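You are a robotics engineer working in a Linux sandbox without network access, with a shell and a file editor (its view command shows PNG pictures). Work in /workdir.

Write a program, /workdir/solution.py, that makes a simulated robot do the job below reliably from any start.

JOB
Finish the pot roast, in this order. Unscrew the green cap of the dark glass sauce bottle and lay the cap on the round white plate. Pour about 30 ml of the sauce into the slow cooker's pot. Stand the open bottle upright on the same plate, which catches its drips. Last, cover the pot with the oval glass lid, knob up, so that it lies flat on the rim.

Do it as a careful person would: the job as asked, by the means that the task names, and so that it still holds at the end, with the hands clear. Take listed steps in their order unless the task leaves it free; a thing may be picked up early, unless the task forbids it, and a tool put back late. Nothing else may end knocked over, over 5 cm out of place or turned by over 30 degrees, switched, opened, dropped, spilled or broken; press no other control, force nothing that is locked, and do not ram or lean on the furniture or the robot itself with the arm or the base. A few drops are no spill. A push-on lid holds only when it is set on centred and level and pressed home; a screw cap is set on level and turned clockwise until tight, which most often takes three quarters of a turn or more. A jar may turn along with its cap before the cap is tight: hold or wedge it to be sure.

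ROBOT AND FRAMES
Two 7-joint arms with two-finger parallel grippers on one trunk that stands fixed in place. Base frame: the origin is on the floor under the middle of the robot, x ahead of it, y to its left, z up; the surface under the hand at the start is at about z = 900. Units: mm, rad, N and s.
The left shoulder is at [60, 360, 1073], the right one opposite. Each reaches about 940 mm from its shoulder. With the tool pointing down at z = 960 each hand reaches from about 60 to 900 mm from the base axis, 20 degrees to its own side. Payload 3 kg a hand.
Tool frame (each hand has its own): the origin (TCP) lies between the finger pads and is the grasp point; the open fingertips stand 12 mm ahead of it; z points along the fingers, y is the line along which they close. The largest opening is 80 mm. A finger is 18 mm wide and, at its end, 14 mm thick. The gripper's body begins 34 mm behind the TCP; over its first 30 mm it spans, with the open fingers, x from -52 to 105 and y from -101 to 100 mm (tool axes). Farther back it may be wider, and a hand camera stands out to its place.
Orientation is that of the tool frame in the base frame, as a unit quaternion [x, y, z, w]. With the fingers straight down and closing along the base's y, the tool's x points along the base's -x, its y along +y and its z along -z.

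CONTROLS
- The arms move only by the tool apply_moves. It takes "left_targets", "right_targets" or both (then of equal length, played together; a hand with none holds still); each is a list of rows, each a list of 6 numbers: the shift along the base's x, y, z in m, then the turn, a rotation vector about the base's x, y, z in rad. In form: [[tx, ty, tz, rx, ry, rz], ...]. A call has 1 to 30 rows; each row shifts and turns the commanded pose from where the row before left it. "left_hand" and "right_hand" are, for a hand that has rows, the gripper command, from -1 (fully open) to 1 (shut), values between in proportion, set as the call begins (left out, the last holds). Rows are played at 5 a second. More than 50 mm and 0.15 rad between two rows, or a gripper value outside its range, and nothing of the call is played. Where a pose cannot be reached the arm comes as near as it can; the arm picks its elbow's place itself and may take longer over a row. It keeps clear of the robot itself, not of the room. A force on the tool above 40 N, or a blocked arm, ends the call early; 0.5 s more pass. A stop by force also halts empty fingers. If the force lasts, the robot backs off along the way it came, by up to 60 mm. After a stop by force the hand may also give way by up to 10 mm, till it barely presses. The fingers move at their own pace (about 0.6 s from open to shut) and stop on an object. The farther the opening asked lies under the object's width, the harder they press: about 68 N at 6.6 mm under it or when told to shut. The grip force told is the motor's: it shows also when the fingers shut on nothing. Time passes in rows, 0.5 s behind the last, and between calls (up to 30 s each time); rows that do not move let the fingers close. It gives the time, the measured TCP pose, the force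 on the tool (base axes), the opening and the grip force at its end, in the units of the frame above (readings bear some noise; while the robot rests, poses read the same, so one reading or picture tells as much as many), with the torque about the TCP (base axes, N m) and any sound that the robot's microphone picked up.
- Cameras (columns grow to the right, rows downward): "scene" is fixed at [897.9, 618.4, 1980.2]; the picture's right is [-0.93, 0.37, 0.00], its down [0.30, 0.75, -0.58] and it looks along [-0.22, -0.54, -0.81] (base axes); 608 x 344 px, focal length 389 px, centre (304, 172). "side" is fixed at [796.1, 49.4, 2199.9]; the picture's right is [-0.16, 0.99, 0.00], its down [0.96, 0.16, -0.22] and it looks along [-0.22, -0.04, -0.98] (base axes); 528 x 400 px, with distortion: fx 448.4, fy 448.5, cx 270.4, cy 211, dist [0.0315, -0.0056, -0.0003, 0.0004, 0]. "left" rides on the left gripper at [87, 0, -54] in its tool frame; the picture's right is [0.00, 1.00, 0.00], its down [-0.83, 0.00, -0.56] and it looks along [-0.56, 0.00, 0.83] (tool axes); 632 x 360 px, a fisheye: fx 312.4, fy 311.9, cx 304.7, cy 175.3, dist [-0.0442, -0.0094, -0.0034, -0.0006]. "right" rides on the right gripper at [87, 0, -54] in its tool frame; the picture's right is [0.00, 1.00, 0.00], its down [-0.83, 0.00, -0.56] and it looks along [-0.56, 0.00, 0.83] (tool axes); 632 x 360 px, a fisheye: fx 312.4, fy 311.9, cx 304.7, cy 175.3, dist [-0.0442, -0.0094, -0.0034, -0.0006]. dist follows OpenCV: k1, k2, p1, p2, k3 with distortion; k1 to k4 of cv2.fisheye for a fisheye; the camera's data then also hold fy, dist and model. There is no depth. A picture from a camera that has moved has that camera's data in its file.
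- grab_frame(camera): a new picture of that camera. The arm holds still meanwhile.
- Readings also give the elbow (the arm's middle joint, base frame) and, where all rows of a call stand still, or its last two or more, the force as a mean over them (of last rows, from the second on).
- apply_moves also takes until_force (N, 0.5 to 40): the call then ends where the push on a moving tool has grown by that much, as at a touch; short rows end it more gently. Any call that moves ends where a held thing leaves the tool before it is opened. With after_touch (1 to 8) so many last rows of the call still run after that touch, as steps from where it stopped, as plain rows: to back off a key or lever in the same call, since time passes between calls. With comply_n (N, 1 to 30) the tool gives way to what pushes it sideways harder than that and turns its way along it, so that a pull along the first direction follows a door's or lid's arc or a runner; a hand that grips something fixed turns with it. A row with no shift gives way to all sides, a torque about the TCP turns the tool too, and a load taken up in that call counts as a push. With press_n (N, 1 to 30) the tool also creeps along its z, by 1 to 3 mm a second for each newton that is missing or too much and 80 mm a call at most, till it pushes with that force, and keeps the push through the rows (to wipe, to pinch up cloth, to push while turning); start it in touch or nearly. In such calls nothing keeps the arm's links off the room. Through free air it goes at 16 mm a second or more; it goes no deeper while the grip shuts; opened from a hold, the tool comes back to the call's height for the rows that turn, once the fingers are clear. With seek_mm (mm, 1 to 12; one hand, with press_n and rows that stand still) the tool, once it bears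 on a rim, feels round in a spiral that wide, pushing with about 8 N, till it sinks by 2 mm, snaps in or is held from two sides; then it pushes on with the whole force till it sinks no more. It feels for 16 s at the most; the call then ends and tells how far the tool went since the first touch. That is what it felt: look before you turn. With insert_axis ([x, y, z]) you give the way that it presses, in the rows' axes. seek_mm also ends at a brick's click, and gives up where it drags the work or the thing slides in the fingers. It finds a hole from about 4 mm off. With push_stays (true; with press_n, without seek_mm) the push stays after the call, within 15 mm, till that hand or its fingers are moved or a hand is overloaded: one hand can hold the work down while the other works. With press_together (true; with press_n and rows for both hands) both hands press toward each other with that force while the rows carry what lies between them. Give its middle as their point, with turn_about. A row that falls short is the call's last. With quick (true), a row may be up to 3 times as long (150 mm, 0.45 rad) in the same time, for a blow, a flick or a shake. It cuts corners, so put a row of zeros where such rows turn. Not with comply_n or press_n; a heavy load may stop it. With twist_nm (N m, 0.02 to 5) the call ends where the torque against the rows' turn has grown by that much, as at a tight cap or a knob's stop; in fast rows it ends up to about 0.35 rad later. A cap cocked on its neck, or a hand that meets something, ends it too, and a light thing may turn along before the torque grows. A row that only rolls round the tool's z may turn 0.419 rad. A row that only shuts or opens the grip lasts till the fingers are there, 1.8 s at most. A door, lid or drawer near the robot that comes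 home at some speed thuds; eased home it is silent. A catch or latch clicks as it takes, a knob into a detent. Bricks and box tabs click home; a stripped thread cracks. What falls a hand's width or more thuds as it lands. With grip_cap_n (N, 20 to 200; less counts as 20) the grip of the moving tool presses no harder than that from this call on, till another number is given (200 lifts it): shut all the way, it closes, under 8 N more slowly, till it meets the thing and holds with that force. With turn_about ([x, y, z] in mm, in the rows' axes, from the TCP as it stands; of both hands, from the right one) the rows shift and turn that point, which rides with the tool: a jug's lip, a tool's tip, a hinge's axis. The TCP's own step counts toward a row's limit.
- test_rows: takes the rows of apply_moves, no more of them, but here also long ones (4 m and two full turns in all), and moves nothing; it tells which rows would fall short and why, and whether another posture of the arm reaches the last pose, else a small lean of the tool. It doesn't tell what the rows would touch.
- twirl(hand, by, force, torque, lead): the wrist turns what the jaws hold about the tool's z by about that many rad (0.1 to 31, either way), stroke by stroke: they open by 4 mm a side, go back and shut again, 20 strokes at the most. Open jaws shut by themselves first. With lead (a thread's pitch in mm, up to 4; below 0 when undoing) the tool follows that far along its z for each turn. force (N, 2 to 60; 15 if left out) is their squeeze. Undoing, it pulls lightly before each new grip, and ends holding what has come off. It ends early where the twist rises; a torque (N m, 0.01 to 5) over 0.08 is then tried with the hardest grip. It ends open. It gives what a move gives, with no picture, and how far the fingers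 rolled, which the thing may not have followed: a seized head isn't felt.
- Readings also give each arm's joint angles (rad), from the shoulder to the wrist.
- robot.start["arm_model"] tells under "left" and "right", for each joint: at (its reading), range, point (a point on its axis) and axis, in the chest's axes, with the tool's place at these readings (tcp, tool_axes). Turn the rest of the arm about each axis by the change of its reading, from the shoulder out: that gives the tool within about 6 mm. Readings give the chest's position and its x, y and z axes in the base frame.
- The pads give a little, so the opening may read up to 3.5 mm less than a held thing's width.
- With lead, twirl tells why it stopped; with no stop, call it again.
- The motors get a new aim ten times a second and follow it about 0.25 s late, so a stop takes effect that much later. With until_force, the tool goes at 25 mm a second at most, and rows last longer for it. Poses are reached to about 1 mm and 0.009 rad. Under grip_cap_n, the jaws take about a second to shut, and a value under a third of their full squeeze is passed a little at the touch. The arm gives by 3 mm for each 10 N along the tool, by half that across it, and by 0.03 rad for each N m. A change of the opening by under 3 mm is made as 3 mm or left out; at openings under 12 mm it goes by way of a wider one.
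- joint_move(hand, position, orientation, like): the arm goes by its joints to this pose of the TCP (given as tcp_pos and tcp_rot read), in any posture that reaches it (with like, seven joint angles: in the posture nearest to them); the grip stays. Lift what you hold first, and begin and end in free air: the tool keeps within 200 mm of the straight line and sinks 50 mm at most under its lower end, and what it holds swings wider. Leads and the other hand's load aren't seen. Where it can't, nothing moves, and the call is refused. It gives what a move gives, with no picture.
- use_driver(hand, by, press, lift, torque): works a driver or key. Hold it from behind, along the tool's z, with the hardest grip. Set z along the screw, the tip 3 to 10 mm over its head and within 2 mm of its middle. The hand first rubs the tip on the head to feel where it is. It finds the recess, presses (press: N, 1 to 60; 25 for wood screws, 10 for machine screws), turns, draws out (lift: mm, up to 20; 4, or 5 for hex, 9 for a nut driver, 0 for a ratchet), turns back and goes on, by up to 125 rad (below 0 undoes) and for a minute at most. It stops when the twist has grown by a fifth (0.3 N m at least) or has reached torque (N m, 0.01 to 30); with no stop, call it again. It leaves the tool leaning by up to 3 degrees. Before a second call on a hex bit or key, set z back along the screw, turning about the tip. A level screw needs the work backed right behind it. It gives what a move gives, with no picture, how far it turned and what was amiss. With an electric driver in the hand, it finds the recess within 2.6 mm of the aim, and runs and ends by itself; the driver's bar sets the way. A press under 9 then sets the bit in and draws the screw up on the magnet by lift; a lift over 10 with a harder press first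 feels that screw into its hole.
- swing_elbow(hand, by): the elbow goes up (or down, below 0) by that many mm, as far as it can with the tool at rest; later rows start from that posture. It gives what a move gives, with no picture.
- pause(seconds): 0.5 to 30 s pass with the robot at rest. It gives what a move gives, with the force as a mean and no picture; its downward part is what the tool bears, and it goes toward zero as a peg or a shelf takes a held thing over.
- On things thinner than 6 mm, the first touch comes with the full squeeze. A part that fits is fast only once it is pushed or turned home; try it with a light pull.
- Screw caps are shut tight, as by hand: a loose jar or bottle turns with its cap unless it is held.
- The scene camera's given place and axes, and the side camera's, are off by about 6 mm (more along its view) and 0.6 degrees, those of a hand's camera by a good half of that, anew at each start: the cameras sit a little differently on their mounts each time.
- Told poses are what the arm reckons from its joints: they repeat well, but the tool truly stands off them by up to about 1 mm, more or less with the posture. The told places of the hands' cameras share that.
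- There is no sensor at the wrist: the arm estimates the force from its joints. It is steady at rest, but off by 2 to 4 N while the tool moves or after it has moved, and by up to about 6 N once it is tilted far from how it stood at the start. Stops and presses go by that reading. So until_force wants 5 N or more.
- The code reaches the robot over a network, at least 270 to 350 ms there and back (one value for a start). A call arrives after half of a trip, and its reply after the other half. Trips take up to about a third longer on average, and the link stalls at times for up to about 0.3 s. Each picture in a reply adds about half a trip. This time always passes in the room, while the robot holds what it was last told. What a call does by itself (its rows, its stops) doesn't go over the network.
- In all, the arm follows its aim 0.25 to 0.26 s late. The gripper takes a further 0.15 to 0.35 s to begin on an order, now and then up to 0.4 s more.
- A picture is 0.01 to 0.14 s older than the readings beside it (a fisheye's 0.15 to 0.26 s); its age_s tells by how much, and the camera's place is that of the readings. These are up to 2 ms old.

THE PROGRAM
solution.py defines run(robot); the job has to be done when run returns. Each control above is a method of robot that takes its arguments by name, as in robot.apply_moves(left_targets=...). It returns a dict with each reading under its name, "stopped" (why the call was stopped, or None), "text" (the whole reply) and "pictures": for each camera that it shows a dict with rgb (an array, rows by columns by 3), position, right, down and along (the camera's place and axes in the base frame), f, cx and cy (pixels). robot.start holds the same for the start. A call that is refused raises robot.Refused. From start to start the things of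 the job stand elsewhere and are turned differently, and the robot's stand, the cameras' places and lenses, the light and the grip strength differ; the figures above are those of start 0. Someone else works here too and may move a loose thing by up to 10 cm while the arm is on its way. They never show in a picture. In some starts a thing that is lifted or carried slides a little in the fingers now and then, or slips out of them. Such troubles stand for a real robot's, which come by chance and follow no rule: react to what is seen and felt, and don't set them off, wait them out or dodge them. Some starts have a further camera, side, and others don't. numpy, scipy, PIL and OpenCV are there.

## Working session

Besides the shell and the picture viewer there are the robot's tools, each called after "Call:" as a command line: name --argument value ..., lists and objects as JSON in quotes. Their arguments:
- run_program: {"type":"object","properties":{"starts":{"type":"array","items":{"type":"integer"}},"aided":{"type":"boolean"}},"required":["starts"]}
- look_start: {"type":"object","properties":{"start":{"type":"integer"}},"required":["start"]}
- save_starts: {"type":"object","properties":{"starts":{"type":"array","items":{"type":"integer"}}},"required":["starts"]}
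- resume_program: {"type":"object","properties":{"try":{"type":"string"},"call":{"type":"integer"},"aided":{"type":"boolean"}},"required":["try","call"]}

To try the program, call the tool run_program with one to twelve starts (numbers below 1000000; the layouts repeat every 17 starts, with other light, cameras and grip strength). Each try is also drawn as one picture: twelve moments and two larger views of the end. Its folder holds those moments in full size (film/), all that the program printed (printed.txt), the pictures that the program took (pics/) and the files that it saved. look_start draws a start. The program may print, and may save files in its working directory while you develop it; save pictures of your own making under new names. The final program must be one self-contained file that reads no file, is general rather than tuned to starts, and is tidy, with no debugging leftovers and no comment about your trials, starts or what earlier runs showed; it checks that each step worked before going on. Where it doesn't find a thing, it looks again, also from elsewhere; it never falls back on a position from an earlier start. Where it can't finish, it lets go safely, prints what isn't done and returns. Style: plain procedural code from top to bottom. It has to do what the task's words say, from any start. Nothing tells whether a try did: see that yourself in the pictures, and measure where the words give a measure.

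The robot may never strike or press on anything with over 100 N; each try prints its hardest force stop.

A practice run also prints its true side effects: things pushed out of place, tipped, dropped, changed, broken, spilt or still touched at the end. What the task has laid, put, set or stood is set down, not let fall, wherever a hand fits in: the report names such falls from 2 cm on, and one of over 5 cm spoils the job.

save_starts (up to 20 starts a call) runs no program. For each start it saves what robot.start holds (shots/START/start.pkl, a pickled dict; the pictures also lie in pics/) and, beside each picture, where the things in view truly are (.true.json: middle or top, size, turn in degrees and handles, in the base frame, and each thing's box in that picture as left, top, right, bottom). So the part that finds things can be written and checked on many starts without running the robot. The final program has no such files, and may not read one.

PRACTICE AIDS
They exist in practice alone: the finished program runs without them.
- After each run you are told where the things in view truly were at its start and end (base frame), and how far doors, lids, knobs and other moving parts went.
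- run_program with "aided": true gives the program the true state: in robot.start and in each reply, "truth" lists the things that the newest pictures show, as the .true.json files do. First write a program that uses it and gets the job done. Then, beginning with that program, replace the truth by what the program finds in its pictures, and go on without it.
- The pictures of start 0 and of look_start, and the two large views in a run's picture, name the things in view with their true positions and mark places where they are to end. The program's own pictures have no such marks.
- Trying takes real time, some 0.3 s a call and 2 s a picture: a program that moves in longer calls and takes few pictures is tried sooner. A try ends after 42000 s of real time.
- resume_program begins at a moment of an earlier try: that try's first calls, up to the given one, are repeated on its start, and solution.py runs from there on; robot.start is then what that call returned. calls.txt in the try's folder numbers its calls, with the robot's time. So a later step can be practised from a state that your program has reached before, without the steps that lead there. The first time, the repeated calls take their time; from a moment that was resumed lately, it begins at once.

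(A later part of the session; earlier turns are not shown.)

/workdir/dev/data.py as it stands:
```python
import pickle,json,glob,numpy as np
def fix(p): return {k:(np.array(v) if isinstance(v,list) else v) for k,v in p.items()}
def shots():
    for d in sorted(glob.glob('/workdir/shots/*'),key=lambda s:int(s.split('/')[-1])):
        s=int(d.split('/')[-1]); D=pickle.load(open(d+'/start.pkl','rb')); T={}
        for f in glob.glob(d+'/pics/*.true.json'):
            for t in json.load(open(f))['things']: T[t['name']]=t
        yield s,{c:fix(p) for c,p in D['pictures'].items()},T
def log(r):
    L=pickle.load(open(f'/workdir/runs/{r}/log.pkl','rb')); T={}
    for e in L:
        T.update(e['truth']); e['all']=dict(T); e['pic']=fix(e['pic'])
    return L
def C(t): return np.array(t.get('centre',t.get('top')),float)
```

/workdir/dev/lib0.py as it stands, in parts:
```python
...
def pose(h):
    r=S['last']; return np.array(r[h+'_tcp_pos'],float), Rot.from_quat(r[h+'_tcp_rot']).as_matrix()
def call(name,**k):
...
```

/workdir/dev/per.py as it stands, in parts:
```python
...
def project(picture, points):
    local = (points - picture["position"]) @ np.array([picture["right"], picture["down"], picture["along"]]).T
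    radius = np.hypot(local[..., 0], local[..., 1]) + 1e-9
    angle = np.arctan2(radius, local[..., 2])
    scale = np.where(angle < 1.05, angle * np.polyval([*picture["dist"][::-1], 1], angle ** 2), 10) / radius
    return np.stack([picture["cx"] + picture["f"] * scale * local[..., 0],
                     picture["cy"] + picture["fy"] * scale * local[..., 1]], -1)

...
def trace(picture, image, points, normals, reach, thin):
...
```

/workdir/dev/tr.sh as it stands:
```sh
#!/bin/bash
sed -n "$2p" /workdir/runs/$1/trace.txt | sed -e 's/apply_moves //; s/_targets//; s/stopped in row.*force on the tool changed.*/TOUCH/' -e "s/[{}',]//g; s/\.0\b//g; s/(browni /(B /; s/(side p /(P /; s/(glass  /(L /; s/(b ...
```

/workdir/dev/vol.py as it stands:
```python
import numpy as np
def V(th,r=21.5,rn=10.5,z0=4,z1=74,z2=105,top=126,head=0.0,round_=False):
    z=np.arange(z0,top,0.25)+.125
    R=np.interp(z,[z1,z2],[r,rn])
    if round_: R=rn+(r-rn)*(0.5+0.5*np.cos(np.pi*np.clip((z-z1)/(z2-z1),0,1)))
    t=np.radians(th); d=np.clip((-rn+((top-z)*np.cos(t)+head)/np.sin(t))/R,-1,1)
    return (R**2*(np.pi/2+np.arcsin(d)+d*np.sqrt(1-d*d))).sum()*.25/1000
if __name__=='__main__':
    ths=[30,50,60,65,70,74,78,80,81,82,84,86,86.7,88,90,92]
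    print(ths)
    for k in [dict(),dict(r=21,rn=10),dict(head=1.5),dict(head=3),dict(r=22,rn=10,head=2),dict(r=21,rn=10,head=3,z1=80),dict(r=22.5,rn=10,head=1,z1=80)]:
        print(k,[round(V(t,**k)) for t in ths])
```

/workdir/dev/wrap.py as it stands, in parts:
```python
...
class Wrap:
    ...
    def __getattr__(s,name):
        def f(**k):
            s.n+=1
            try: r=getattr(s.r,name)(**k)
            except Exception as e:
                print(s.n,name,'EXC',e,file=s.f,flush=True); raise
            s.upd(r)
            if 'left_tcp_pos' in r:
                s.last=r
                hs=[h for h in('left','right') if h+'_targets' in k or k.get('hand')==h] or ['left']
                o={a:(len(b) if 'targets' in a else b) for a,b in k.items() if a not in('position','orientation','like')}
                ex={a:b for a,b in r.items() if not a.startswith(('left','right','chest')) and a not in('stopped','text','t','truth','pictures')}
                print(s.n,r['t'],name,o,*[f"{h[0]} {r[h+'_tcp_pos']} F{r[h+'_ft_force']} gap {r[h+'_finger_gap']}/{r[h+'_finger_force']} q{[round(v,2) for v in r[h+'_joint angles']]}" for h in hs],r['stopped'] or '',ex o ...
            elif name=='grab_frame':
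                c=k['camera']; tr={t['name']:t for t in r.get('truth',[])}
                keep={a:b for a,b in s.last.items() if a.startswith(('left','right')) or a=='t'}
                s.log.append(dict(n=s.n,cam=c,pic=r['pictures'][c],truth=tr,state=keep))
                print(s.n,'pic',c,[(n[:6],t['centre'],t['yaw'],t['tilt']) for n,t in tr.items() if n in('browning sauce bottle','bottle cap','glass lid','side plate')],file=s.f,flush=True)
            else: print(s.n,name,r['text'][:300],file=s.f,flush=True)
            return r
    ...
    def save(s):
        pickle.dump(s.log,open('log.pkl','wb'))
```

```bash
cd /workdir; cp dev/sol.py dev/sol_aided.py
cat > dev/sol.py <<'E'
"""Finish the pot roast: open the sauce, pour 30 ml, put cap and bottle on the plate, cover the pot.

The left hand holds the bottle from the side and pours; the right hand unscrews the cap. No arm
reaches both lid and pot, so the right hand brings the lid in front of the cooker and the left
hand sets it on. Everything is found with the two hand cameras. Units: mm, rad, N, ml.
"""
import cv2
import numpy as np
from scipy.ndimage import gaussian_filter1d
from scipy.optimize import least_squares
from scipy.spatial.transform import Rotation

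UP = np.array([0.0, 0.0, 1.0])
COUNTER = 900.0
PLATE_FLOOR = 906.0
RIM = 1092.0

# Heights over the bottle's foot, and the lid's heights over its lower edge.
GRIP = 67.0
COLLAR = 109.6
CAP_GRIP = 127.0
MOUTH = 126.0
LID_BAND = 9.3
LID_HANDLE = 67.0

# What the bottle can still hold at each tilt in degrees, from its inner shape.
DOSE = 30.0
TILTS = [40, 50, 60, 65, 70, 74, 78, 92, 96]
HOLDS = [137, 136, 134, 130, 123, 114, 98, 25, 8]

SHOULDER = {"left": np.array([60.0, 360.0, 1073.0]), "right": np.array([60.0, -360.0, 1073.0])}
SIDE_POSTURE = [-0.3, -0.3, 0.3, 2.4, 1.5, 1.8, 1.0]
DOWN_POSTURE = [0.1, -0.3, 0.0, 1.9, 0.0, 1.5, -1.4]

# Places from which a hand overlooks the counter: x, y and the side that its camera is on, in degrees.
LOOKOUTS = {"left": [(500, 330, 90), (600, 330, 180), (480, 80, 180), (560, 150, 90)],
            "right": [(500, -430, -90), (600, -360, -180), (450, -150, -180), (480, -200, -90)]}

state = {}


def expect(condition, trouble):
    if not condition:
        raise RuntimeError(trouble)


# Geometry

def heading(angle):
    return np.array([np.cos(angle), np.sin(angle), 0.0])


def spin(vector):
    return Rotation.from_rotvec(vector).as_matrix()


def at_height(point, z):
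    return np.array([point[0], point[1], z])


def apart(a, b):
    return np.hypot(a[0] - b[0], a[1] - b[1])


def axes(z, x):
    return np.column_stack([x, np.cross(z, x), z])


def from_above(camera_side):
    return axes(-UP, heading(camera_side))


def from_side(angle, tilt=0.0):
    ahead = heading(angle)
    return axes(ahead * np.cos(tilt) - UP * np.sin(tilt), ahead * np.sin(tilt) + UP * np.cos(tilt))


def long_axis(rot, near):
    """The direction of an oval's long axis that lies nearest to the angle given."""
    yaw = np.arctan2(rot[1, 0], rot[0, 0])
    return yaw + np.pi * np.round((near - yaw) / np.pi)


def oval(a, b, count=120):
    """Points round a level ellipse, and their outward normals."""
    turn = np.linspace(0, 2 * np.pi, count, endpoint=False)
    normals = np.column_stack([b * np.cos(turn), a * np.sin(turn), 0 * turn])
    points = np.column_stack([a * np.cos(turn), b * np.sin(turn), 0 * turn])
    return points, normals / np.linalg.norm(normals, axis=1, keepdims=True)


def outside_oval(x, y, radii):
    return (np.hypot(x / radii[0], y / radii[1]) - 1) * np.mean(radii)


# Pictures

def corrected(picture, error):
    """The picture with its camera shifted (mm) and turned (mrad) by the error of its mount."""
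    frame = np.column_stack([picture["right"], picture["down"], picture["along"]])
    right, down, along = (frame @ spin(error[3:] / 1000)).T
    return dict(picture, position=picture["position"] + frame @ error[:3], right=right, down=down, along=along)


def snap(hand):
    return corrected(state["robot"].grab_frame(camera=hand)["pictures"][hand], state["mount"][hand])


def camera_axes(picture):
    return np.array([picture["right"], picture["down"], picture["along"]])


def project(picture, points):
    """Fisheye pixels of base-frame points; those beyond the lens's view land far outside the picture."""
    local = (points - picture["position"]) @ camera_axes(picture).T
    radius = np.hypot(local[..., 0], local[..., 1]) + 1e-9
    angle = np.arctan2(radius, local[..., 2])
    scale = np.where(angle < 1.05, angle * np.polyval([*picture["dist"][::-1], 1], angle ** 2), 10) / radius
    return np.stack([picture["cx"] + picture["f"] * scale * local[..., 0],
                     picture["cy"] + picture["fy"] * scale * local[..., 1]], -1)


def sample(picture, image, points):
    pixels = project(picture, points).astype(np.float32)
    return cv2.remap(image, pixels[..., 0], pixels[..., 1], cv2.INTER_LINEAR, borderValue=float("nan"))


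def covered_by(picture, points):
    """Mask of the pixels within the outline of these points."""
    mask = np.zeros(picture["rgb"].shape[:2], np.uint8)
    return cv2.fillConvexPoly(mask, cv2.convexHull(project(picture, points).astype(np.int32)), 1) > 0


def colours(picture):
    return cv2.split(cv2.GaussianBlur(picture["rgb"].astype(np.float32), (0, 0), 1.0))


def green(picture):
    r, g, b = colours(picture)
    return 5 * np.minimum(g - (r + b) / 2, g - r) / (g + 15)


def orange(picture):
    r, _, b = colours(picture)
    return (r - b) / 90


def white(picture):
    return (np.min(colours(picture), 0) - 40) / 150


def bright(picture):
    return np.log((np.mean(colours(picture), 0) + 10) / 35) / 1.5


# Level outlines: the edge of the gravy, the edge of the plate and the thin steel band of the lid.
GRAVY = {"radii": (150.3, 120.1), "height": 1070.7, "look": orange, "thin": False}
PLATE = {"radii": (100.0, 100.0), "height": 921.5, "look": white, "thin": False}
LID = {"radii": (159.5, 129.8), "height": COUNTER + LID_BAND, "look": bright, "thin": True}

# Green parts, as stacks of circles at these heights over the foot of the bottle or of the loose cap.
CAPPED = (COLLAR, 113.0, 130.0)
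OPENED = (COLLAR,)
LOOSE_CAP = (0.0, 16.5)


def candidates(picture, image, radii, thin, middle, reach):
    """The three places within reach of the middle, at its height, that look most like the oval."""
    cell, margin = 2.5, radii[0] + 15
    xs, ys = (np.arange(-r - margin, r + margin, cell) for r in np.broadcast_to(reach, 2))
    plane = middle + np.stack([*np.meshgrid(xs, ys), np.zeros((len(ys), len(xs)))], -1)
    seen = np.clip(np.nan_to_num(sample(picture, image, plane)), 0, 1)
    half = int(margin / cell)
    x, y = np.meshgrid(*[cell * np.arange(-half, half + 1)] * 2)
    yaws = np.radians(np.arange(0, 180, 180 if radii[0] == radii[1] else 6))
    scores = []
    for yaw in yaws:
        out = outside_oval(x * np.cos(yaw) + y * np.sin(yaw), y * np.cos(yaw) - x * np.sin(yaw), radii)
        on, off = (abs(out) < 3, abs(abs(out) - 8) < 3) if thin else (abs(out + 7) <= 7, abs(out - 7) < 7)
        scores.append(cv2.matchTemplate(seen, (on / on.sum() - off / off.sum()).astype(np.float32), cv2.TM_CCORR))
    scores = np.array(scores)
    for _ in range(3):
        turn, row, column = np.unravel_index(scores.argmax(), scores.shape)
        yield plane[row + half, column + half], spin(yaws[turn] * UP)
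        scores[:, max(row - 10, 0):row + 11, max(column - 10, 0):column + 11] = -1


def edge_rays(picture, image, shape, centre, rot, reach):
    """Rays, in the camera's axes, to where the outline shows within reach of where it is expected."""
    points, normals = oval(*shape["radii"])
    steps = np.arange(-reach - 6, reach + 6.1, 0.5)
    across = centre + (points[:, None] + steps[:, None] * normals[:, None]) @ rot.T
    profiles = sample(picture, image, across)
    if shape["thin"]:
        smooth = gaussian_filter1d(profiles, 2)
        strength = 1.5 * (smooth[:, 12:-12] - np.maximum(smooth[:, 2:-22], smooth[:, 22:-2]))
    else:
        strength = -6 * gaussian_filter1d(profiles, 2, order=1)[:, 12:-12]
    clear = np.flatnonzero(strength.max(1) > 0.12)
    return (across[clear, 12 + strength[clear].argmax(1)] - picture["position"]) @ camera_axes(picture).T


def misfit(picture, rays, shape, centre, rot):
    """How far each ray misses the outline in the outline's plane."""
    origin, rays = (picture["position"] - centre) @ rot, rays @ camera_axes(picture) @ rot
    hits = origin - rays * origin[2] / rays[:, 2:]
    return outside_oval(hits[:, 0], hits[:, 1], shape["radii"])


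def fit_outline(picture, shape, centre, rot, level=True):
    """Centre and axes of an outline near the guess, or None. Unless level, height and tilt are fitted too."""
    image = shape["look"](picture)
    slack = np.array([30, 30, 0, 0, 0, 0.2] if level else [30, 30, 10, 0.08, 0.08, 0.2])
    for reach in (10, 6, 4):
        rays = edge_rays(picture, image, shape, centre, rot, reach)
        if len(rays) < 35:
            return None

        def placed(change):
            return centre + (change * slack)[:3], spin((change * slack)[3:]) @ rot

        change = least_squares(lambda c: np.r_[misfit(picture, rays, shape, *placed(c)), c], np.zeros(6),
                               loss="cauchy", f_scale=reach / 5, max_nfev=20).x
        centre, rot = placed(change)
    close = abs(misfit(picture, rays, shape, centre, rot)) < (1.5 if state["calibrated"] else 3)
    return (centre, rot) if close.sum() >= 35 and close.mean() > 0.6 else None


def find_outline(picture, shape, near, reach, height=None):
    middle = at_height(near, height or shape["height"])
    for guess in candidates(picture, shape["look"](picture), shape["radii"], shape["thin"], middle, reach):
        found = fit_outline(picture, shape, *guess)
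        if found:
            return found
    return None


def fit_green(picture, part, foot, rot=np.eye(3), free=False):
    """The foot that gives a green part its silhouette, or None. Unless free, its height is kept."""
    def stack(radius, heights):
        return np.vstack([oval(radius, radius, 48)[0] + z * UP for z in heights]) @ rot.T

    # The neck hides the far half of the bare collar, so only its lower outline counts.
    turn = np.linspace(0, np.pi if part is OPENED else 2 * np.pi, 24)
    directions = np.array([np.cos(turn), np.sin(turn)])
    mask, model = green(picture) > 0.5, stack(13.8, part)
    for margin in (7, 4, 2.5):
        pixels = np.argwhere(mask & covered_by(picture, foot + stack(13.8 + margin, (part[0] - margin, part[-1] + margin))))
        if len(pixels) < 40:
            return None
        extent = (pixels[:, ::-1] @ directions).max(0) + 0.3
        pixel = np.linalg.norm(foot + model.mean(0) - picture["position"]) / picture["f"]
        fit = least_squares(lambda shift: (project(picture, foot + shift * [1, 1, free] + model) @ directions).max(0) - extent,
                            np.zeros(3), loss="soft_l1", max_nfev=20)
        foot = foot + fit.x * [1, 1, free]
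    return foot if np.median(abs(fit.fun)) < 1 + 0.4 / pixel else None


def find_green(picture, part, near, reach):
    """The foot, at the height of the point given, of a green part within reach of that point, or None."""
    middle = np.mean([part[0], part[-1]]) * UP
    for place, _ in candidates(picture, green(picture), (14, 14), False, near + middle, reach):
        foot = fit_green(picture, part, place - middle)
        if foot is not None:
            return foot
    return None


# Moves

def pose(hand):
    now = state["now"]
    return np.array(now[hand + "_tcp_pos"]), Rotation.from_quat(now[hand + "_tcp_rot"]).as_matrix()


def holds(hand, width):
    now = state["now"]
    return abs(now[hand + "_finger_gap"] - width) < 4 and now[hand + "_finger_force"] > 10


def shifted(hand, shift):
    return state[hand][0] + shift, state[hand][1]


def play(hand, poses, step, turn, still, **options):
    """Send the rows that lead through the poses; tell why the arm was stopped, if it was."""
    rows = []
    for point, rot in poses:
        shift, swing = point - state[hand][0], Rotation.from_matrix(rot @ state[hand][1].T).as_rotvec()
        count = int(np.ceil(max(1, np.linalg.norm(shift) / step, np.linalg.norm(swing) / turn)))
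        rows += [(np.r_[shift / 1000, swing] / count).tolist()] * count
        state[hand] = point, rot
    rows += [[0.0] * 6] * still
    for first in range(0, len(rows), 30):
        state["now"] = state["robot"].apply_moves(**{hand + "_targets": rows[first:first + 30]}, **options)
        if state["now"]["stopped"]:
            state[hand] = pose(hand)
            return state["now"]["stopped"]
    return None


def move(hand, *poses, step=40, turn=0.12, still=0, **options):
    stopped = play(hand, poses, step, turn, still, **options)
    expect(not stopped, f"the {hand} arm was stopped ({stopped})")
    (point, rot), (aim, aimed_rot) = pose(hand), state[hand]
    expect(np.linalg.norm(point - aim) < 8 and np.trace(rot.T @ aimed_rot) > 2.995, f"the {hand} arm fell short")


def lower(hand, depth, step, force):
    """Go down until the load meets its support."""
    expect(play(hand, [shifted(hand, -depth * UP)], step, 0.1, 0, until_force=force), "nothing was felt underneath")


def open_to(hand, opening):
    play(hand, [], 0, 0, 2, **{hand + "_hand": 1 - opening / 40})


def grip(hand, force, width):
    play(hand, [], 0, 0, 2, **{hand + "_hand": 1}, grip_cap_n=force)
    expect(holds(hand, width), f"the {hand} hand has not got hold")


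def swing_to(hand, point, rot, posture):
    state["now"] = state["robot"].joint_move(hand=hand, position=point.tolist(), like=posture,
                                             orientation=Rotation.from_matrix(rot).as_quat().tolist())
    state[hand] = pose(hand) if state["now"]["stopped"] else (point, rot)
    expect(not state["now"]["stopped"], f"the {hand} arm was stopped")


def lookout(hand, number=0):
    x, y, side = LOOKOUTS[hand][number]
    return np.array([x, y, 1370.0]), from_above(np.radians(side))


def park(hand):
    """Draw the empty hand back and up, out of the way of the other."""
    point, rot = state[hand]
    if point[2] < 1240:
        back = point - 70 * rot[:, 2] + 8 * UP
        play(hand, [(back, rot)], 15, 0.1, 0)
        play(hand, [(at_height(back - 50 * rot[:, 2], max(back[2], 1170)), rot)], 40, 0.1, 0)
    aside = np.array([430.0, 1.4 * SHOULDER[hand][1], 1340.0]), lookout(hand)[1]
    if rot[2, 2] > -0.7:
        move(hand, (np.array([430.0, 250.0, 1260.0]), from_side(-np.pi / 2)))
        swing_to(hand, *aside, DOWN_POSTURE)
    else:
        move(hand, aside)


def leaning(hand, point):
    """A turn that tilts a hanging tool away from its shoulder as far as the reach to the point needs."""
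    outward = at_height(point - SHOULDER[hand], 0)
    reach = np.linalg.norm(outward)
    return spin(np.cross(outward / reach, UP) * np.clip((reach - 640) / 500, 0, 0.4))


def look_at(hand, point, camera_side, distance):
    rot = leaning(hand, point) @ from_above(camera_side)
    move(hand, (point - rot @ [87 - 0.44 * distance, 0, 0.9 * distance - 54], rot), still=1)
    return snap(hand)


def search(hand, name, finder):
    """Look from one lookout after another until the finder sees its thing."""
    for number in range(len(LOOKOUTS[hand])):
        move(hand, lookout(hand, number), still=1)
        found = finder(snap(hand))
        if found is not None:
            return found
    raise RuntimeError(f"the {name} was not found")


# Pot, plate and cameras

def calibrate(hand, shape, centre, rot, sides):
    """Work out how a hand's camera sits on its mount from three views of one outline, and where that lies."""
    state["mount"][hand] = np.zeros(6)
    pictures = [snap(hand)] + [look_at(hand, centre, side, distance) for side, distance in zip(sides, (320, 265))]
    views = []
    for picture in pictures:
        found = fit_outline(picture, shape, centre, rot)
        expect(found, "an outline was lost from view")
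        views.append((picture, edge_rays(picture, shape["look"](picture), shape, *found, 6)))

    def placed(x):
        return centre + [x[6], x[7], 0], spin(x[8] * UP) @ rot

    def misfits(x):
        return [misfit(corrected(picture, x[:6]), rays, shape, *placed(x)) for picture, rays in views]

    x = least_squares(lambda x: np.concatenate(misfits(x) + [x / [3, 3, 3, 5, 5, 5, 30, 30, 0.5]]), np.zeros(9),
                      loss="soft_l1", f_scale=0.7, max_nfev=40).x
    expect(max(np.median(abs(m)) for m in misfits(x)) < 1.2, "the views of an outline disagree")
    state["mount"][hand] = x[:6]
    return placed(x)


def find_plate():
    return search("right", "plate", lambda p: find_outline(p, PLATE, (430, -200), (250, 350)))


def survey():
    move("right", lookout("right"))
    pot = search("left", "pot", lambda p: find_outline(p, GRAVY, (750, 150), 220))
    state["pot"] = calibrate("left", GRAVY, *pot, (np.pi, np.pi / 2))
    move("left", lookout("left"))
    state["plate"] = calibrate("right", PLATE, *find_plate(), (-np.pi, -np.pi / 2))[0]
    park("right")
    state["calibrated"] = True


def work_spot():
    """A free place on the counter in front of the cooker, which both hands reach."""
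    return np.array([state["pot"][0][0] - 320, np.clip(state["plate"][1] + 160, 30, 200), COUNTER])


# The bottle

def cooker_outline():
    """Points round the pot, its handles and, on the side that faces the robot, its panel and dial."""
    centre, rot = state["pot"]
    row = np.linspace(-1, 1, 12)[:, None]
    parts = [oval(180, 150)[0], [0, 160, 0] + row * [80, 0, 0], [45, 174, 0] + row * [22, 0, 0]]
    parts += [[end, 0, 0] + row * [0, 65, 0] for end in (-246, -210, 210, 246)]
    return centre + np.vstack(parts) @ spin(long_axis(rot, np.pi / 2) * UP).T


def clearance(point, angle, obstacles):
    """Room between obstacles and the left hand on its level way in to the point."""
    back, aside = ((obstacles - point) @ spin((angle + np.pi) * UP))[:, :2].T
    parts = [(-12, 34, 56), (34, 215, 102), (215, 400, 70)]
    return min(np.hypot(np.maximum(0, np.maximum(near - back, back - far)), np.maximum(0, abs(aside) - half)).min()
               for near, far, half in parts)


def side_heading(point, keep_off_plate):
    """The best heading for the left hand to come level to the point, or None if there is no room."""
    bearing = np.arctan2(*(point - SHOULDER["left"])[1::-1])
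    costs = {}
    for angle in np.radians(np.arange(-135, -30, 5)):
        wrist = [apart(point - back * heading(angle), SHOULDER["left"]) for back in (207, 320)]
        room = clearance(point, angle, cooker_outline())
        over_plate = keep_off_plate and clearance(point, angle, state["plate"] + oval(100, 100)[0]) < 5
        if angle < bearing - 0.35 and room > 15 and min(wrist) > 280 and wrist[0] < 760 and not over_plate:
            costs[angle] = 20 * abs(angle + np.pi / 2) + max(0, 35 - room) + max(0, 320 - min(wrist))
    return min(costs, key=costs.get, default=None)


def find_bottle():
    middle = np.array([state["pot"][0][0] - 290, 50, COUNTER])
    return search("left", "bottle", lambda p: find_green(p, CAPPED, middle, (190, 420)))


def bottle_still_at(hand, foot, reach):
    seen = find_green(snap(hand), CAPPED, foot, 20)
    expect(seen is not None and apart(seen, foot) < reach, "the bottle is no longer where it stood")
    return seen


def shift_bottle(foot):
    """Lift the bottle by its cap from a cramped place to the work spot."""
    away = foot - state["pot"][0]
    rot = from_above(np.clip(np.arctan2(away[1], away[0]) % (2 * np.pi), 2.2, 3.9))
    open_to("left", 50)
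    move("left", (foot + (CAP_GRIP + 150) * UP, rot), (foot + (CAP_GRIP + 70) * UP, rot), still=1)
    foot = bottle_still_at("left", foot, 15)
    move("left", (foot + (CAP_GRIP + 30) * UP, rot), (foot + (CAP_GRIP - 2) * UP, rot), step=15)
    bottle_still_at("left", foot, 5)
    grip("left", 45, 27)
    move("left", shifted("left", 26 * UP), (work_spot() + (CAP_GRIP + 24) * UP, rot), step=15, still=1)
    lower("left", 36, 3, 6)
    open_to("left", 50)
    park("left")


def take_bottle():
    foot = find_bottle()
    if state.pop("cramped", False) or side_heading(foot, True) is None:
        shift_bottle(foot)
        foot = find_bottle()
    angle = side_heading(foot, True)
    expect(angle is not None, "there is no room for the hand beside the bottle")
    rot, ahead = from_side(angle), heading(angle)
    open_to("left", 80)
    swing_to("left", np.array([430.0, 180.0, 1260.0]), from_side(-np.pi / 2), SIDE_POSTURE)
    state["cramped"] = True
    move("left", (at_height(foot - 110 * ahead, 1200), rot), (at_height(foot - 110 * ahead, 1095), rot), step=30, still=1)
    state["cramped"] = False
    foot = bottle_still_at("left", foot, 15)
    move("left", (foot - 75 * ahead + (GRIP + 15) * UP, rot), step=30)
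    bottle_still_at("left", foot, 15)
    move("left", (foot + GRIP * UP, rot), step=20, still=1)
    foot = bottle_still_at("left", foot, 10)
    move("left", (foot + GRIP * UP, rot), step=5)
    grip("left", 200, 45.5)
    neck_in_hand(CAPPED)
    move("left", shifted("left", 28 * UP), step=10)
    move("left", (work_spot() + (GRIP + 28) * UP, from_side(-np.pi / 2)), step=25, turn=0.08, still=1)


def neck_in_hand(part):
    """Where the collar of the held bottle is in the left tool's frame."""
    picture, (point, rot) = snap("left"), pose("left")
    upright = rot[:, [1, 2, 0]]
    foot = fit_green(picture, part, point - GRIP * upright[:, 2], upright, free=True)
    expect(foot is not None, "the neck of the bottle is not in view")
    neck = (foot + COLLAR * upright[:, 2] - point) @ rot
    print("neck", neck.round(1))
    return neck


def unscrew():
    """Undo the cap in short strokes, since the hands would meet in long ones, till a light pull lifts it."""
    neck = neck_in_hand(CAPPED)
    point, rot = pose("left")
    foot = point + rot @ neck - COLLAR * UP
    rot = from_above(-np.pi / 2)
    open_to("right", 44)
    move("right", (foot + [0, -120, CAP_GRIP + 200], rot), (foot + (CAP_GRIP + 64) * UP, rot), still=1)
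    foot = bottle_still_at("right", foot, 10)
    move("right", (foot + (CAP_GRIP + 30) * UP, rot), (foot + CAP_GRIP * UP, rot), step=12)
    for stroke in range(16):
        move("right", (state["right"][0], spin(-0.5 * UP) @ rot), turn=0.14)
        grip("right", 40 if stroke < 8 else 200, 27)
        move("right", (state["right"][0] + 0.55 * UP, spin(0.5 * UP) @ rot), turn=0.14, still=1)
        if stroke >= 3:
            before = pose("right")[0] - pose("left")[0]
            move("right", shifted("right", 4 * UP), step=2, still=2)
            if (pose("right")[0] - pose("left")[0] - before)[2] > 2.6 and holds("right", 27):
                move("right", shifted("right", 30 * UP), step=5, until_force=12)
                neck_in_hand(OPENED)
                return
            move("right", shifted("right", -4 * UP))
        open_to("right", 38)
    raise RuntimeError("the cap does not come off")


def lay_cap():
    """Lay the cap on the far half of the plate, with the fingers along the plate's edge."""
    rot = from_above(-np.pi)
    move("right", shifted("right", [0, -60, 15]), step=20)
    move("left", (at_height(work_spot(), state["left"][0][2]) + [0, 170, 0], state["left"][1]), step=25)
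    move("right", (at_height(state["plate"] + [0, 0, 0], 1100), rot), still=1)
    found = find_outline(snap("right"), PLATE, state["plate"], 130)
    expect(found, "the plate was not found")
    state["plate"] = found[0]
    place = at_height(state["plate"] + [38, 0, 0], PLATE_FLOOR)
    move("right", (place + 60 * UP, rot), (place + 26 * UP, rot), step=25, still=1)
    found = fit_outline(snap("right"), PLATE, state["plate"], np.eye(3))
    print("plate again", found)
    lower("right", 20, 2, 5)
    open_to("right", 38)
    move("right", shifted("right", 20 * UP), step=10)
    move("right", (place + 170 * UP, rot), still=1)
    print("cap at", find_green(snap("right"), LOOSE_CAP, place, 60))
    park("right")


def pouring(degrees):
    """The left tool's pose that tilts the bottle with its lip low over the gravy and its foot over the rim."""
    tilt = np.radians(degrees)
    rot = from_side(np.radians(-100), tilt)
    lip = at_height(state["pot"][0] + [-40, -75, 0], RIM + 23 + max(MOUTH * np.cos(tilt), 25))
    return lip - rot @ [MOUTH - GRIP, 0, 11], rot


def falling_sauce():
    """The number of dark pixels under the lip that are not the bottle's own."""
    picture, (point, rot) = snap("left"), pose("left")
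    lip = point + rot @ [MOUTH - GRIP, 0, 11]
    fall = covered_by(picture, np.vstack([lip + oval(8, 8, 12)[0], at_height(lip, GRAVY["height"]) + oval(16, 16, 12)[0]]))
    red, gravy = colours(picture)[0], orange(picture) > 0.4
    bottle = cv2.morphologyEx((~gravy).astype(np.uint8), cv2.MORPH_OPEN, cv2.getStructuringElement(cv2.MORPH_ELLIPSE, (61, 61)))
    return int((fall & (red < 0.55 * np.median(red[gravy])) & (cv2.dilate(bottle, np.ones((9, 9))) == 0)).sum())


def tilt_of_bottle():
    return np.degrees(np.arccos(pose("left")[1][2, 0]))


def pour():
    """Tilt until the first drops fall, which tells the fill; then tilt on to where the bottle holds one dose less."""
    move("left", (at_height(state["left"][0], 1215), state["left"][1]), pouring(25), pouring(40), step=30, turn=0.08, still=1)
    neck_in_hand(OPENED)
    if state.get("dry"):
        move("left", pouring(60), turn=0.06)
        neck_in_hand(OPENED)
    else:
        degrees = 50
        while True:
            move("left", pouring(degrees), turn=0.04)
            drops = falling_sauce()
            print(round(degrees, 1), round(tilt_of_bottle(), 2), drops)
            if drops > 40:
                break
            expect(degrees < 93, "the bottle is empty")
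            degrees = min(degrees + 5, np.interp(3 - np.interp(degrees, TILTS, HOLDS), np.negative(HOLDS), TILTS))
        last = np.interp(DOSE - np.interp(tilt_of_bottle(), TILTS, HOLDS), np.negative(HOLDS), TILTS)
        move("left", pouring(last), turn=0.015, still=20)
        print("end", last, tilt_of_bottle(), falling_sauce())
        neck_in_hand(OPENED)
    move("left", pouring(60), pouring(45), pouring(25), step=30, turn=0.1)
    move("left", (at_height(work_spot() + [0, 90, 0], 1215), from_side(-np.pi / 2)), step=30, turn=0.08)


def stand_bottle():
    state["plate"] = find_plate()[0]
    place = at_height(state["plate"] + [-18, 0, 0], PLATE_FLOOR + GRIP)
    angle = side_heading(place, False)
    expect(angle is not None, "there is no room for the hand beside the plate")
    rot, ahead = from_side(angle), heading(angle)
    move("left", (place - 130 * ahead + 60 * UP, rot), step=30, turn=0.08, still=1)
    neck_in_hand(OPENED)
    move("left", (place + 35 * UP, rot), (place + 15 * UP, rot), step=20, still=1)
    found = find_outline(snap("right"), PLATE, state["plate"], 130)
    expect(found and apart(found[0], state["plate"]) < 10, "the plate is no longer where it stood")
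    lower("left", 30, 2, 6)
    open_to("left", 56)
    open_to("left", 80)
    move("left", shifted("left", -70 * ahead + 8 * UP), step=15)
    print("bottle at", fit_green(snap("left"), OPENED, at_height(place, PLATE_FLOOR)))
    snap("right")
    park("left")


# The lid

def take_lid(hand, lid, side, lean):
    """Grip the middle of the lid's handle, with the tool leaning about the handle's bar."""
    open_to(hand, 44)
    found = find_outline(look_at(hand, lid[0], long_axis(lid[1], side), 330), LID, lid[0], 130, lid[0][2])
    expect(found and apart(found[0], lid[0]) < 40, "the lid is no longer where it lay")
    along = long_axis(found[1], side)
    rot = spin(-lean * heading(along)) @ from_above(along)
    handle = found[0] + (LID_HANDLE - LID_BAND) * UP
    for back, step in ((45, 30), (0, 12)):
        move(hand, (handle - back * rot[:, 2], rot), step=step, still=1)
        seen = fit_outline(snap(hand), LID, *found)
        expect(seen and apart(seen[0], found[0]) < 5, "the lid is no longer where it lay")
    grip(hand, 200, 14.5)
    state["lid in hand"] = (found[0] - handle) @ rot, rot.T @ spin(along * UP)
    move(hand, shifted(hand, 25 * UP), step=6, still=1)
    see_lid_in_hand(hand)


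def see_lid_in_hand(hand):
    picture, (point, rot) = snap(hand), pose(hand)
    offset, turned = state["lid in hand"]
    found = fit_outline(picture, LID, point + rot @ offset, rot @ turned, level=False)
    print("lid in hand", found and (((found[0] - point) @ rot - offset).round(1), np.degrees(Rotation.from_matrix(rot.T @ found[1] @ turned.T).as_rotvec()).round(1)))


def lid_at(centre, z, along):
    """The tool's pose that holds the lid level, with its lower edge at this height."""
    offset, turned = state["lid in hand"]
    rot = spin(along * UP) @ turned.T
    return at_height(centre, z + LID_BAND) - rot @ offset, rot


def bring_lid():
    """Carry the lid over the bottle to a free place in front of the cooker."""
    lid = search("right", "lid", lambda p: find_outline(p, LID, (650, -300), 300))
    take_lid("right", lid, -np.pi, 0)
    along = long_axis(lid[1], -np.pi)
    rest = np.array([state["pot"][0][0] - 335, np.clip(state["plate"][1] + 295, 110, 270), COUNTER])
    move("right", lid_at(lid[0], 1060, along), lid_at([rest[0], lid[0][1]], 1060, along), step=25, still=1)
    see_lid_in_hand("right")
    move("right", lid_at(rest, 1060, -np.pi / 2), lid_at(rest, COUNTER + 15, -np.pi / 2), step=25, turn=0.08, still=1)
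    see_lid_in_hand("right")
    lower("right", 30, 2, 8)
    open_to("right", 44)
    park("right")
    state["lid"] = rest


def cover():
    centre, rot = state["pot"]
    state["pot"] = find_outline(look_at("left", centre, np.pi / 2, 290), GRAVY, centre, 130)
    expect(state["pot"], "the pot was not found")
    print("pot", centre.round(1), state["pot"][0].round(1))
    centre, along = state["pot"][0], long_axis(state["pot"][1], np.pi / 2)
    lid = search("left", "lid", lambda p: find_outline(p, LID, state["lid"], 200))
    take_lid("left", lid, np.pi / 2, np.clip((apart(centre, SHOULDER["left"]) - 670) / 270, 0, 0.4))
    move("left", lid_at(lid[0], RIM + 35, along), lid_at(centre, RIM + 35, along), lid_at(centre, RIM + 14, along), step=25, still=2)
    see_lid_in_hand("left")
    print("error", (pose("left")[0] - state["left"][0]).round(1))
    move("left", (state["left"][0] + at_height(state["left"][0] - pose("left")[0], -4), state["left"][1]), step=2, still=2)
    see_lid_in_hand("left")
    lower("left", 18, 0.7, 6)
    see_lid_in_hand("left")
    open_to("left", 44)
    move("left", shifted("left", -50 * state["left"][1][:, 2]), step=15)
    seat = at_height(centre, RIM + LID_BAND)
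    found = fit_outline(look_at("left", seat, np.pi / 2, 270), LID, seat, spin(along * UP), level=False)
    print("seated", found and ((found[0] - seat).round(1), found[1][:, 2].round(3)))
    park("left")


def begin(robot):
    state.update(robot=robot, now=robot.start, calibrated=False, mount={"left": np.zeros(6), "right": np.zeros(6)})
    for hand in SHOULDER:
        state[hand] = pose(hand)


def run(robot):
    begin(robot)
    for step, hand, tries in [(survey, "right", 2), (take_bottle, "left", 3), (unscrew, "right", 1), (lay_cap, "right", 1), (pour, "left", 1),
                              (stand_bottle, "left", 2), (bring_lid, "right", 3), (cover, "left", 3)]:
        for attempt in range(tries):
            try:
                step()
                break
            except RuntimeError as trouble:
                print("TROUBLE", step.__name__, trouble, state["now"]["text"][-300:])
                snap("left"), snap("right"), robot.grab_frame(camera="scene")
                if state["now"][hand + "_finger_force"] < 10 or state["now"][hand + "_finger_gap"] < 5:
                    open_to(hand, 80 if hand == "left" else 44)
                    park(hand)
                    snap(hand), robot.grab_frame(camera="scene")
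        else:
            print("Not done:", step.__name__)
            return
E
cat > /tmp/t1.py <<'E'
import sys,time; sys.path.insert(0,'/workdir/dev')
from sol import *; import sol; from data import *
np.set_printoptions(precision=1,suppress=True,linewidth=170)
state['calibrated']=False
def err(f,t,yaw=True):
    if f is None: return None
    if isinstance(f,tuple): return (f[0]-C(t))[:2], round(np.degrees(long_axis(f[1],np.radians(t['yaw'])))-t['yaw'],1) if yaw else ''
    return (f-C(t))[:2]
for r in ['012_start1','013_start9','013_start10','013_start11','013_start12']:
    L=log(r); T=L[3]['all']; t0=time.time(); pot=C(T['pot rim'])
    print(r,'pot',err(find_outline(L[0]['pic'],GRAVY,(750,150),220),T['pot rim']),'plate',err(find_outline(L[1]['pic'],PLATE,(430,-200),(250,350)),T['side plate'],0),
      'lid',err(find_outline(L[1]['pic'],LID,(650,-300),300),T['glass lid']),'cap',[err(find_green(L[k]['pic'],CAPPED,np.array([pot[0]-290,50,900]),(190,420)),T['browning sauce bottle']) for k in (0,1,2,3)],round(time.time()-t0,1))
for s,P,T in shots():
    pot=C(T['pot rim']); state['pot']=pot,spin(UP*np.pi/2); state['plate']=C(T['side plate']); b=at_height(C(T['browning sauce bottle']),900)
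    a=side_heading(b,True); a2=side_heading(state['plate']+[-18,0,0],False); a3=side_heading(work_spot(),True)
    print(s,[a and round(np.degrees(a)) for a in (a,a2,a3)],'plate',err(find_outline(P['right'],PLATE,(430,-200),(250,350)),T['side plate'],0),'cap',[err(find_green(P[k],CAPPED,np.array([pot[0]-290,50,900]),(190,420)),T['browning sauce bottle']) for k in ('left','right')])
E
OMP_NUM_THREADS=1 timeout 300 python /tmp/t1.py
```

```text
012_start1 pot None plate (array([-3.7, -8.9]), '') lid (array([-5.2, -9.9]), np.float64(-0.5)) cap [array([-3.9,  2. ]), array([ -4.7, -11.5]), array([-2.5, -0.9]), None] 0.3
013_start9 pot (array([-1.4,  3. ]), np.float64(-0.3)) plate (array([ 1.6, -4.3]), '') lid (array([ 0.6, -2.7]), np.float64(1.3)) cap [array([-0.9,  5.7]), array([ 0.5, -4.6]), array([ 2.6, -1.7]), array([ 2.4, -1.7])] 0.2
013_start10 pot (array([-10.9,  -4.5]), np.float64(-3.6)) plate (array([2.5, 0.7]), '') lid (array([0.6, 1.5]), np.float64(1.8)) cap [array([-5.1, -0.7]), array([2.7, 0.3]), array([ 4.7, -1.9]), None] 0.2
013_start11 pot (array([3.2, 0.7]), np.float64(0.6)) plate (array([-0.3, -4.5]), '') lid (array([-1.8, -3.3]), np.float64(1.6)) cap [array([ 5.7, -0.2]), array([-1.5, -4.2]), array([-3.1,  0.2]), array([-3.3,  3.4])] 0.2
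013_start12 pot (array([-1.8,  4.3]), np.float64(2.5)) plate (array([1.5, 4.8]), '') lid (array([2.1, 2.9]), np.float64(-0.5)) cap [array([1.5, 2. ]), array([ 2.1, 13.9]), array([-0.3, -3.5]), array([-0.6, -3.6])] 0.2
0 [-70, -90, -90] plate (array([-4. , -4.7]), '') cap [array([ 1.8, -2.1]), array([-3.9, -1.9])]
1 [-90, -90, -90] plate (array([-4.7, -8.9]), '') cap [array([-3.2,  3.1]), array([ -4.3, -10.2])]
2 [-100, -90, -90] plate (array([-2.5,  2.3]), '') cap [None, array([-3. ,  0.6])]
3 [-80, -90, -90] plate (array([-1.6, -8.1]), '') cap [array([-1.5,  2.5]), array([-5. , -8.1])]
4 [-100, -90, -90] plate (array([-3.1, -0. ]), '') cap [array([-5.5, -6.3]), array([-2.7,  1.4])]
5 [-100, -90, -90] plate (array([-2.3, -5.3]), '') cap [array([218.6, 387.8]), array([-1.5, -2. ])]
6 [-90, -90, -90] plate (array([-4.9,  1.3]), '') cap [array([-5.6, -0.2]), array([-1.5, -1.6])]
7 [-90, -90, -90] plate (array([-0.9, -7.5]), '') cap [array([-2.1,  1. ]), array([  0.3, -17. ])]
8 [-85, -90, -90] plate (array([-5.3,  0.1]), '') cap [array([3.3, 2.1]), array([-7.7,  2.5])]
9 [None, -90, -90] plate None cap [array([-3.2, -0.9]), array([-1.6, -1.9])]
10 [-120, -90, -90] plate (array([ 3.8, -1.1]), '') cap [None, None]
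11 [-70, -90, -90] plate (array([-5. , -0.8]), '') cap [array([3. , 2.2]), array([-5.6, -1. ])]
12 [None, -90, -90] plate (array([2.7, 0.4]), '') cap [array([0.4, 1.9]), array([2.1, 3.1])]
13 [-115, -90, -90] plate (array([ 2.2, -0.6]), '') cap [None, array([ 5.8, -1.8])]
14 [-90, -90, -90] plate (array([-4.3,  0.1]), '') cap [array([-8. , -0.9]), array([-3.2, -0.9])]
15 [-90, -90, -90] plate (array([-9.1, -4.7]), '') cap [array([ -0.2, -11.4]), array([-8.7, -3.3])]
16 [None, -90, -90] plate (array([-6.1, -6.1]), '') cap [None, array([-10. ,  -9.3])]
```

```bash
cd /workdir; python - <<'E'
s=open('dev/sol.py').read()
s=s.replace("""        found = fit_outline(picture, shape, centre, rot)
        expect(found, "an outline was lost from view")""","""        found = find_outline(picture, shape, centre, 30)
        expect(found, "an outline was lost from view")""")
s=s.replace('''    middle = np.array([state["pot"][0][0] - 290, 50, COUNTER])
    return search("left", "bottle", lambda p: find_green(p, CAPPED, middle, (190, 420)))
''','''    """The foot of the capped bottle, once two views agree on it."""
    middle, sightings = np.array([state["pot"][0][0] - 290, 50, COUNTER]), []
    for hand, number in [("left", 0), ("right", 0), ("left", 1), ("left", 2), ("left", 3), ("right", 1)]:
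        move(hand, lookout(hand, number), still=1)
        foot = find_green(snap(hand), CAPPED, middle, (190, 420))
        if hand == "right":
            park(hand)
        if foot is not None:
            for earlier in sightings:
                if apart(earlier, foot) < 15:
                    return (earlier + foot) / 2
            sightings.append(foot)
    raise RuntimeError("the bottle was not found standing on the counter")
''')
s=s.replace('''    park("right")
    state["calibrated"] = True''','''    state["calibrated"] = True
    print("mount", state["mount"]["left"].round(1), state["mount"]["right"].round(1), state["pot"][0].round(1), np.degrees(long_axis(state["pot"][1], 1.5)).round(1), state["plate"].round(1))''')
s=s.replace('''def survey():
    move("right", lookout("right"))''','''def survey():
    move("right", lookout("right"))''')
s=s.replace('''    middle, sightings = np.array([state["pot"][0][0] - 290, 50, COUNTER]), []
''','''    middle, sightings = np.array([state["pot"][0][0] - 290, 50, COUNTER]), []
''')
open('dev/sol.py','w').write(s)
E
cat > solution.py <<'E'
import sys; sys.path.insert(0,'/workdir/dev')
import sol, wrap
def run(robot):
    w=wrap.Wrap(robot); sol.state['dry']=True
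    try: sol.run(w)
    finally: w.save()
E
sed -i "s/for n,t in tr.items() if n in('browning sauce bottle','bottle cap','glass lid','side plate')\]/for n,t in tr.items() if n in('browning sauce bottle','bottle cap','glass lid','side plate')]/" dev/wrap.py; df -h /workdir | tail -1
```

```text
/dev/vda        252G  1.7G   80G   3% /
```

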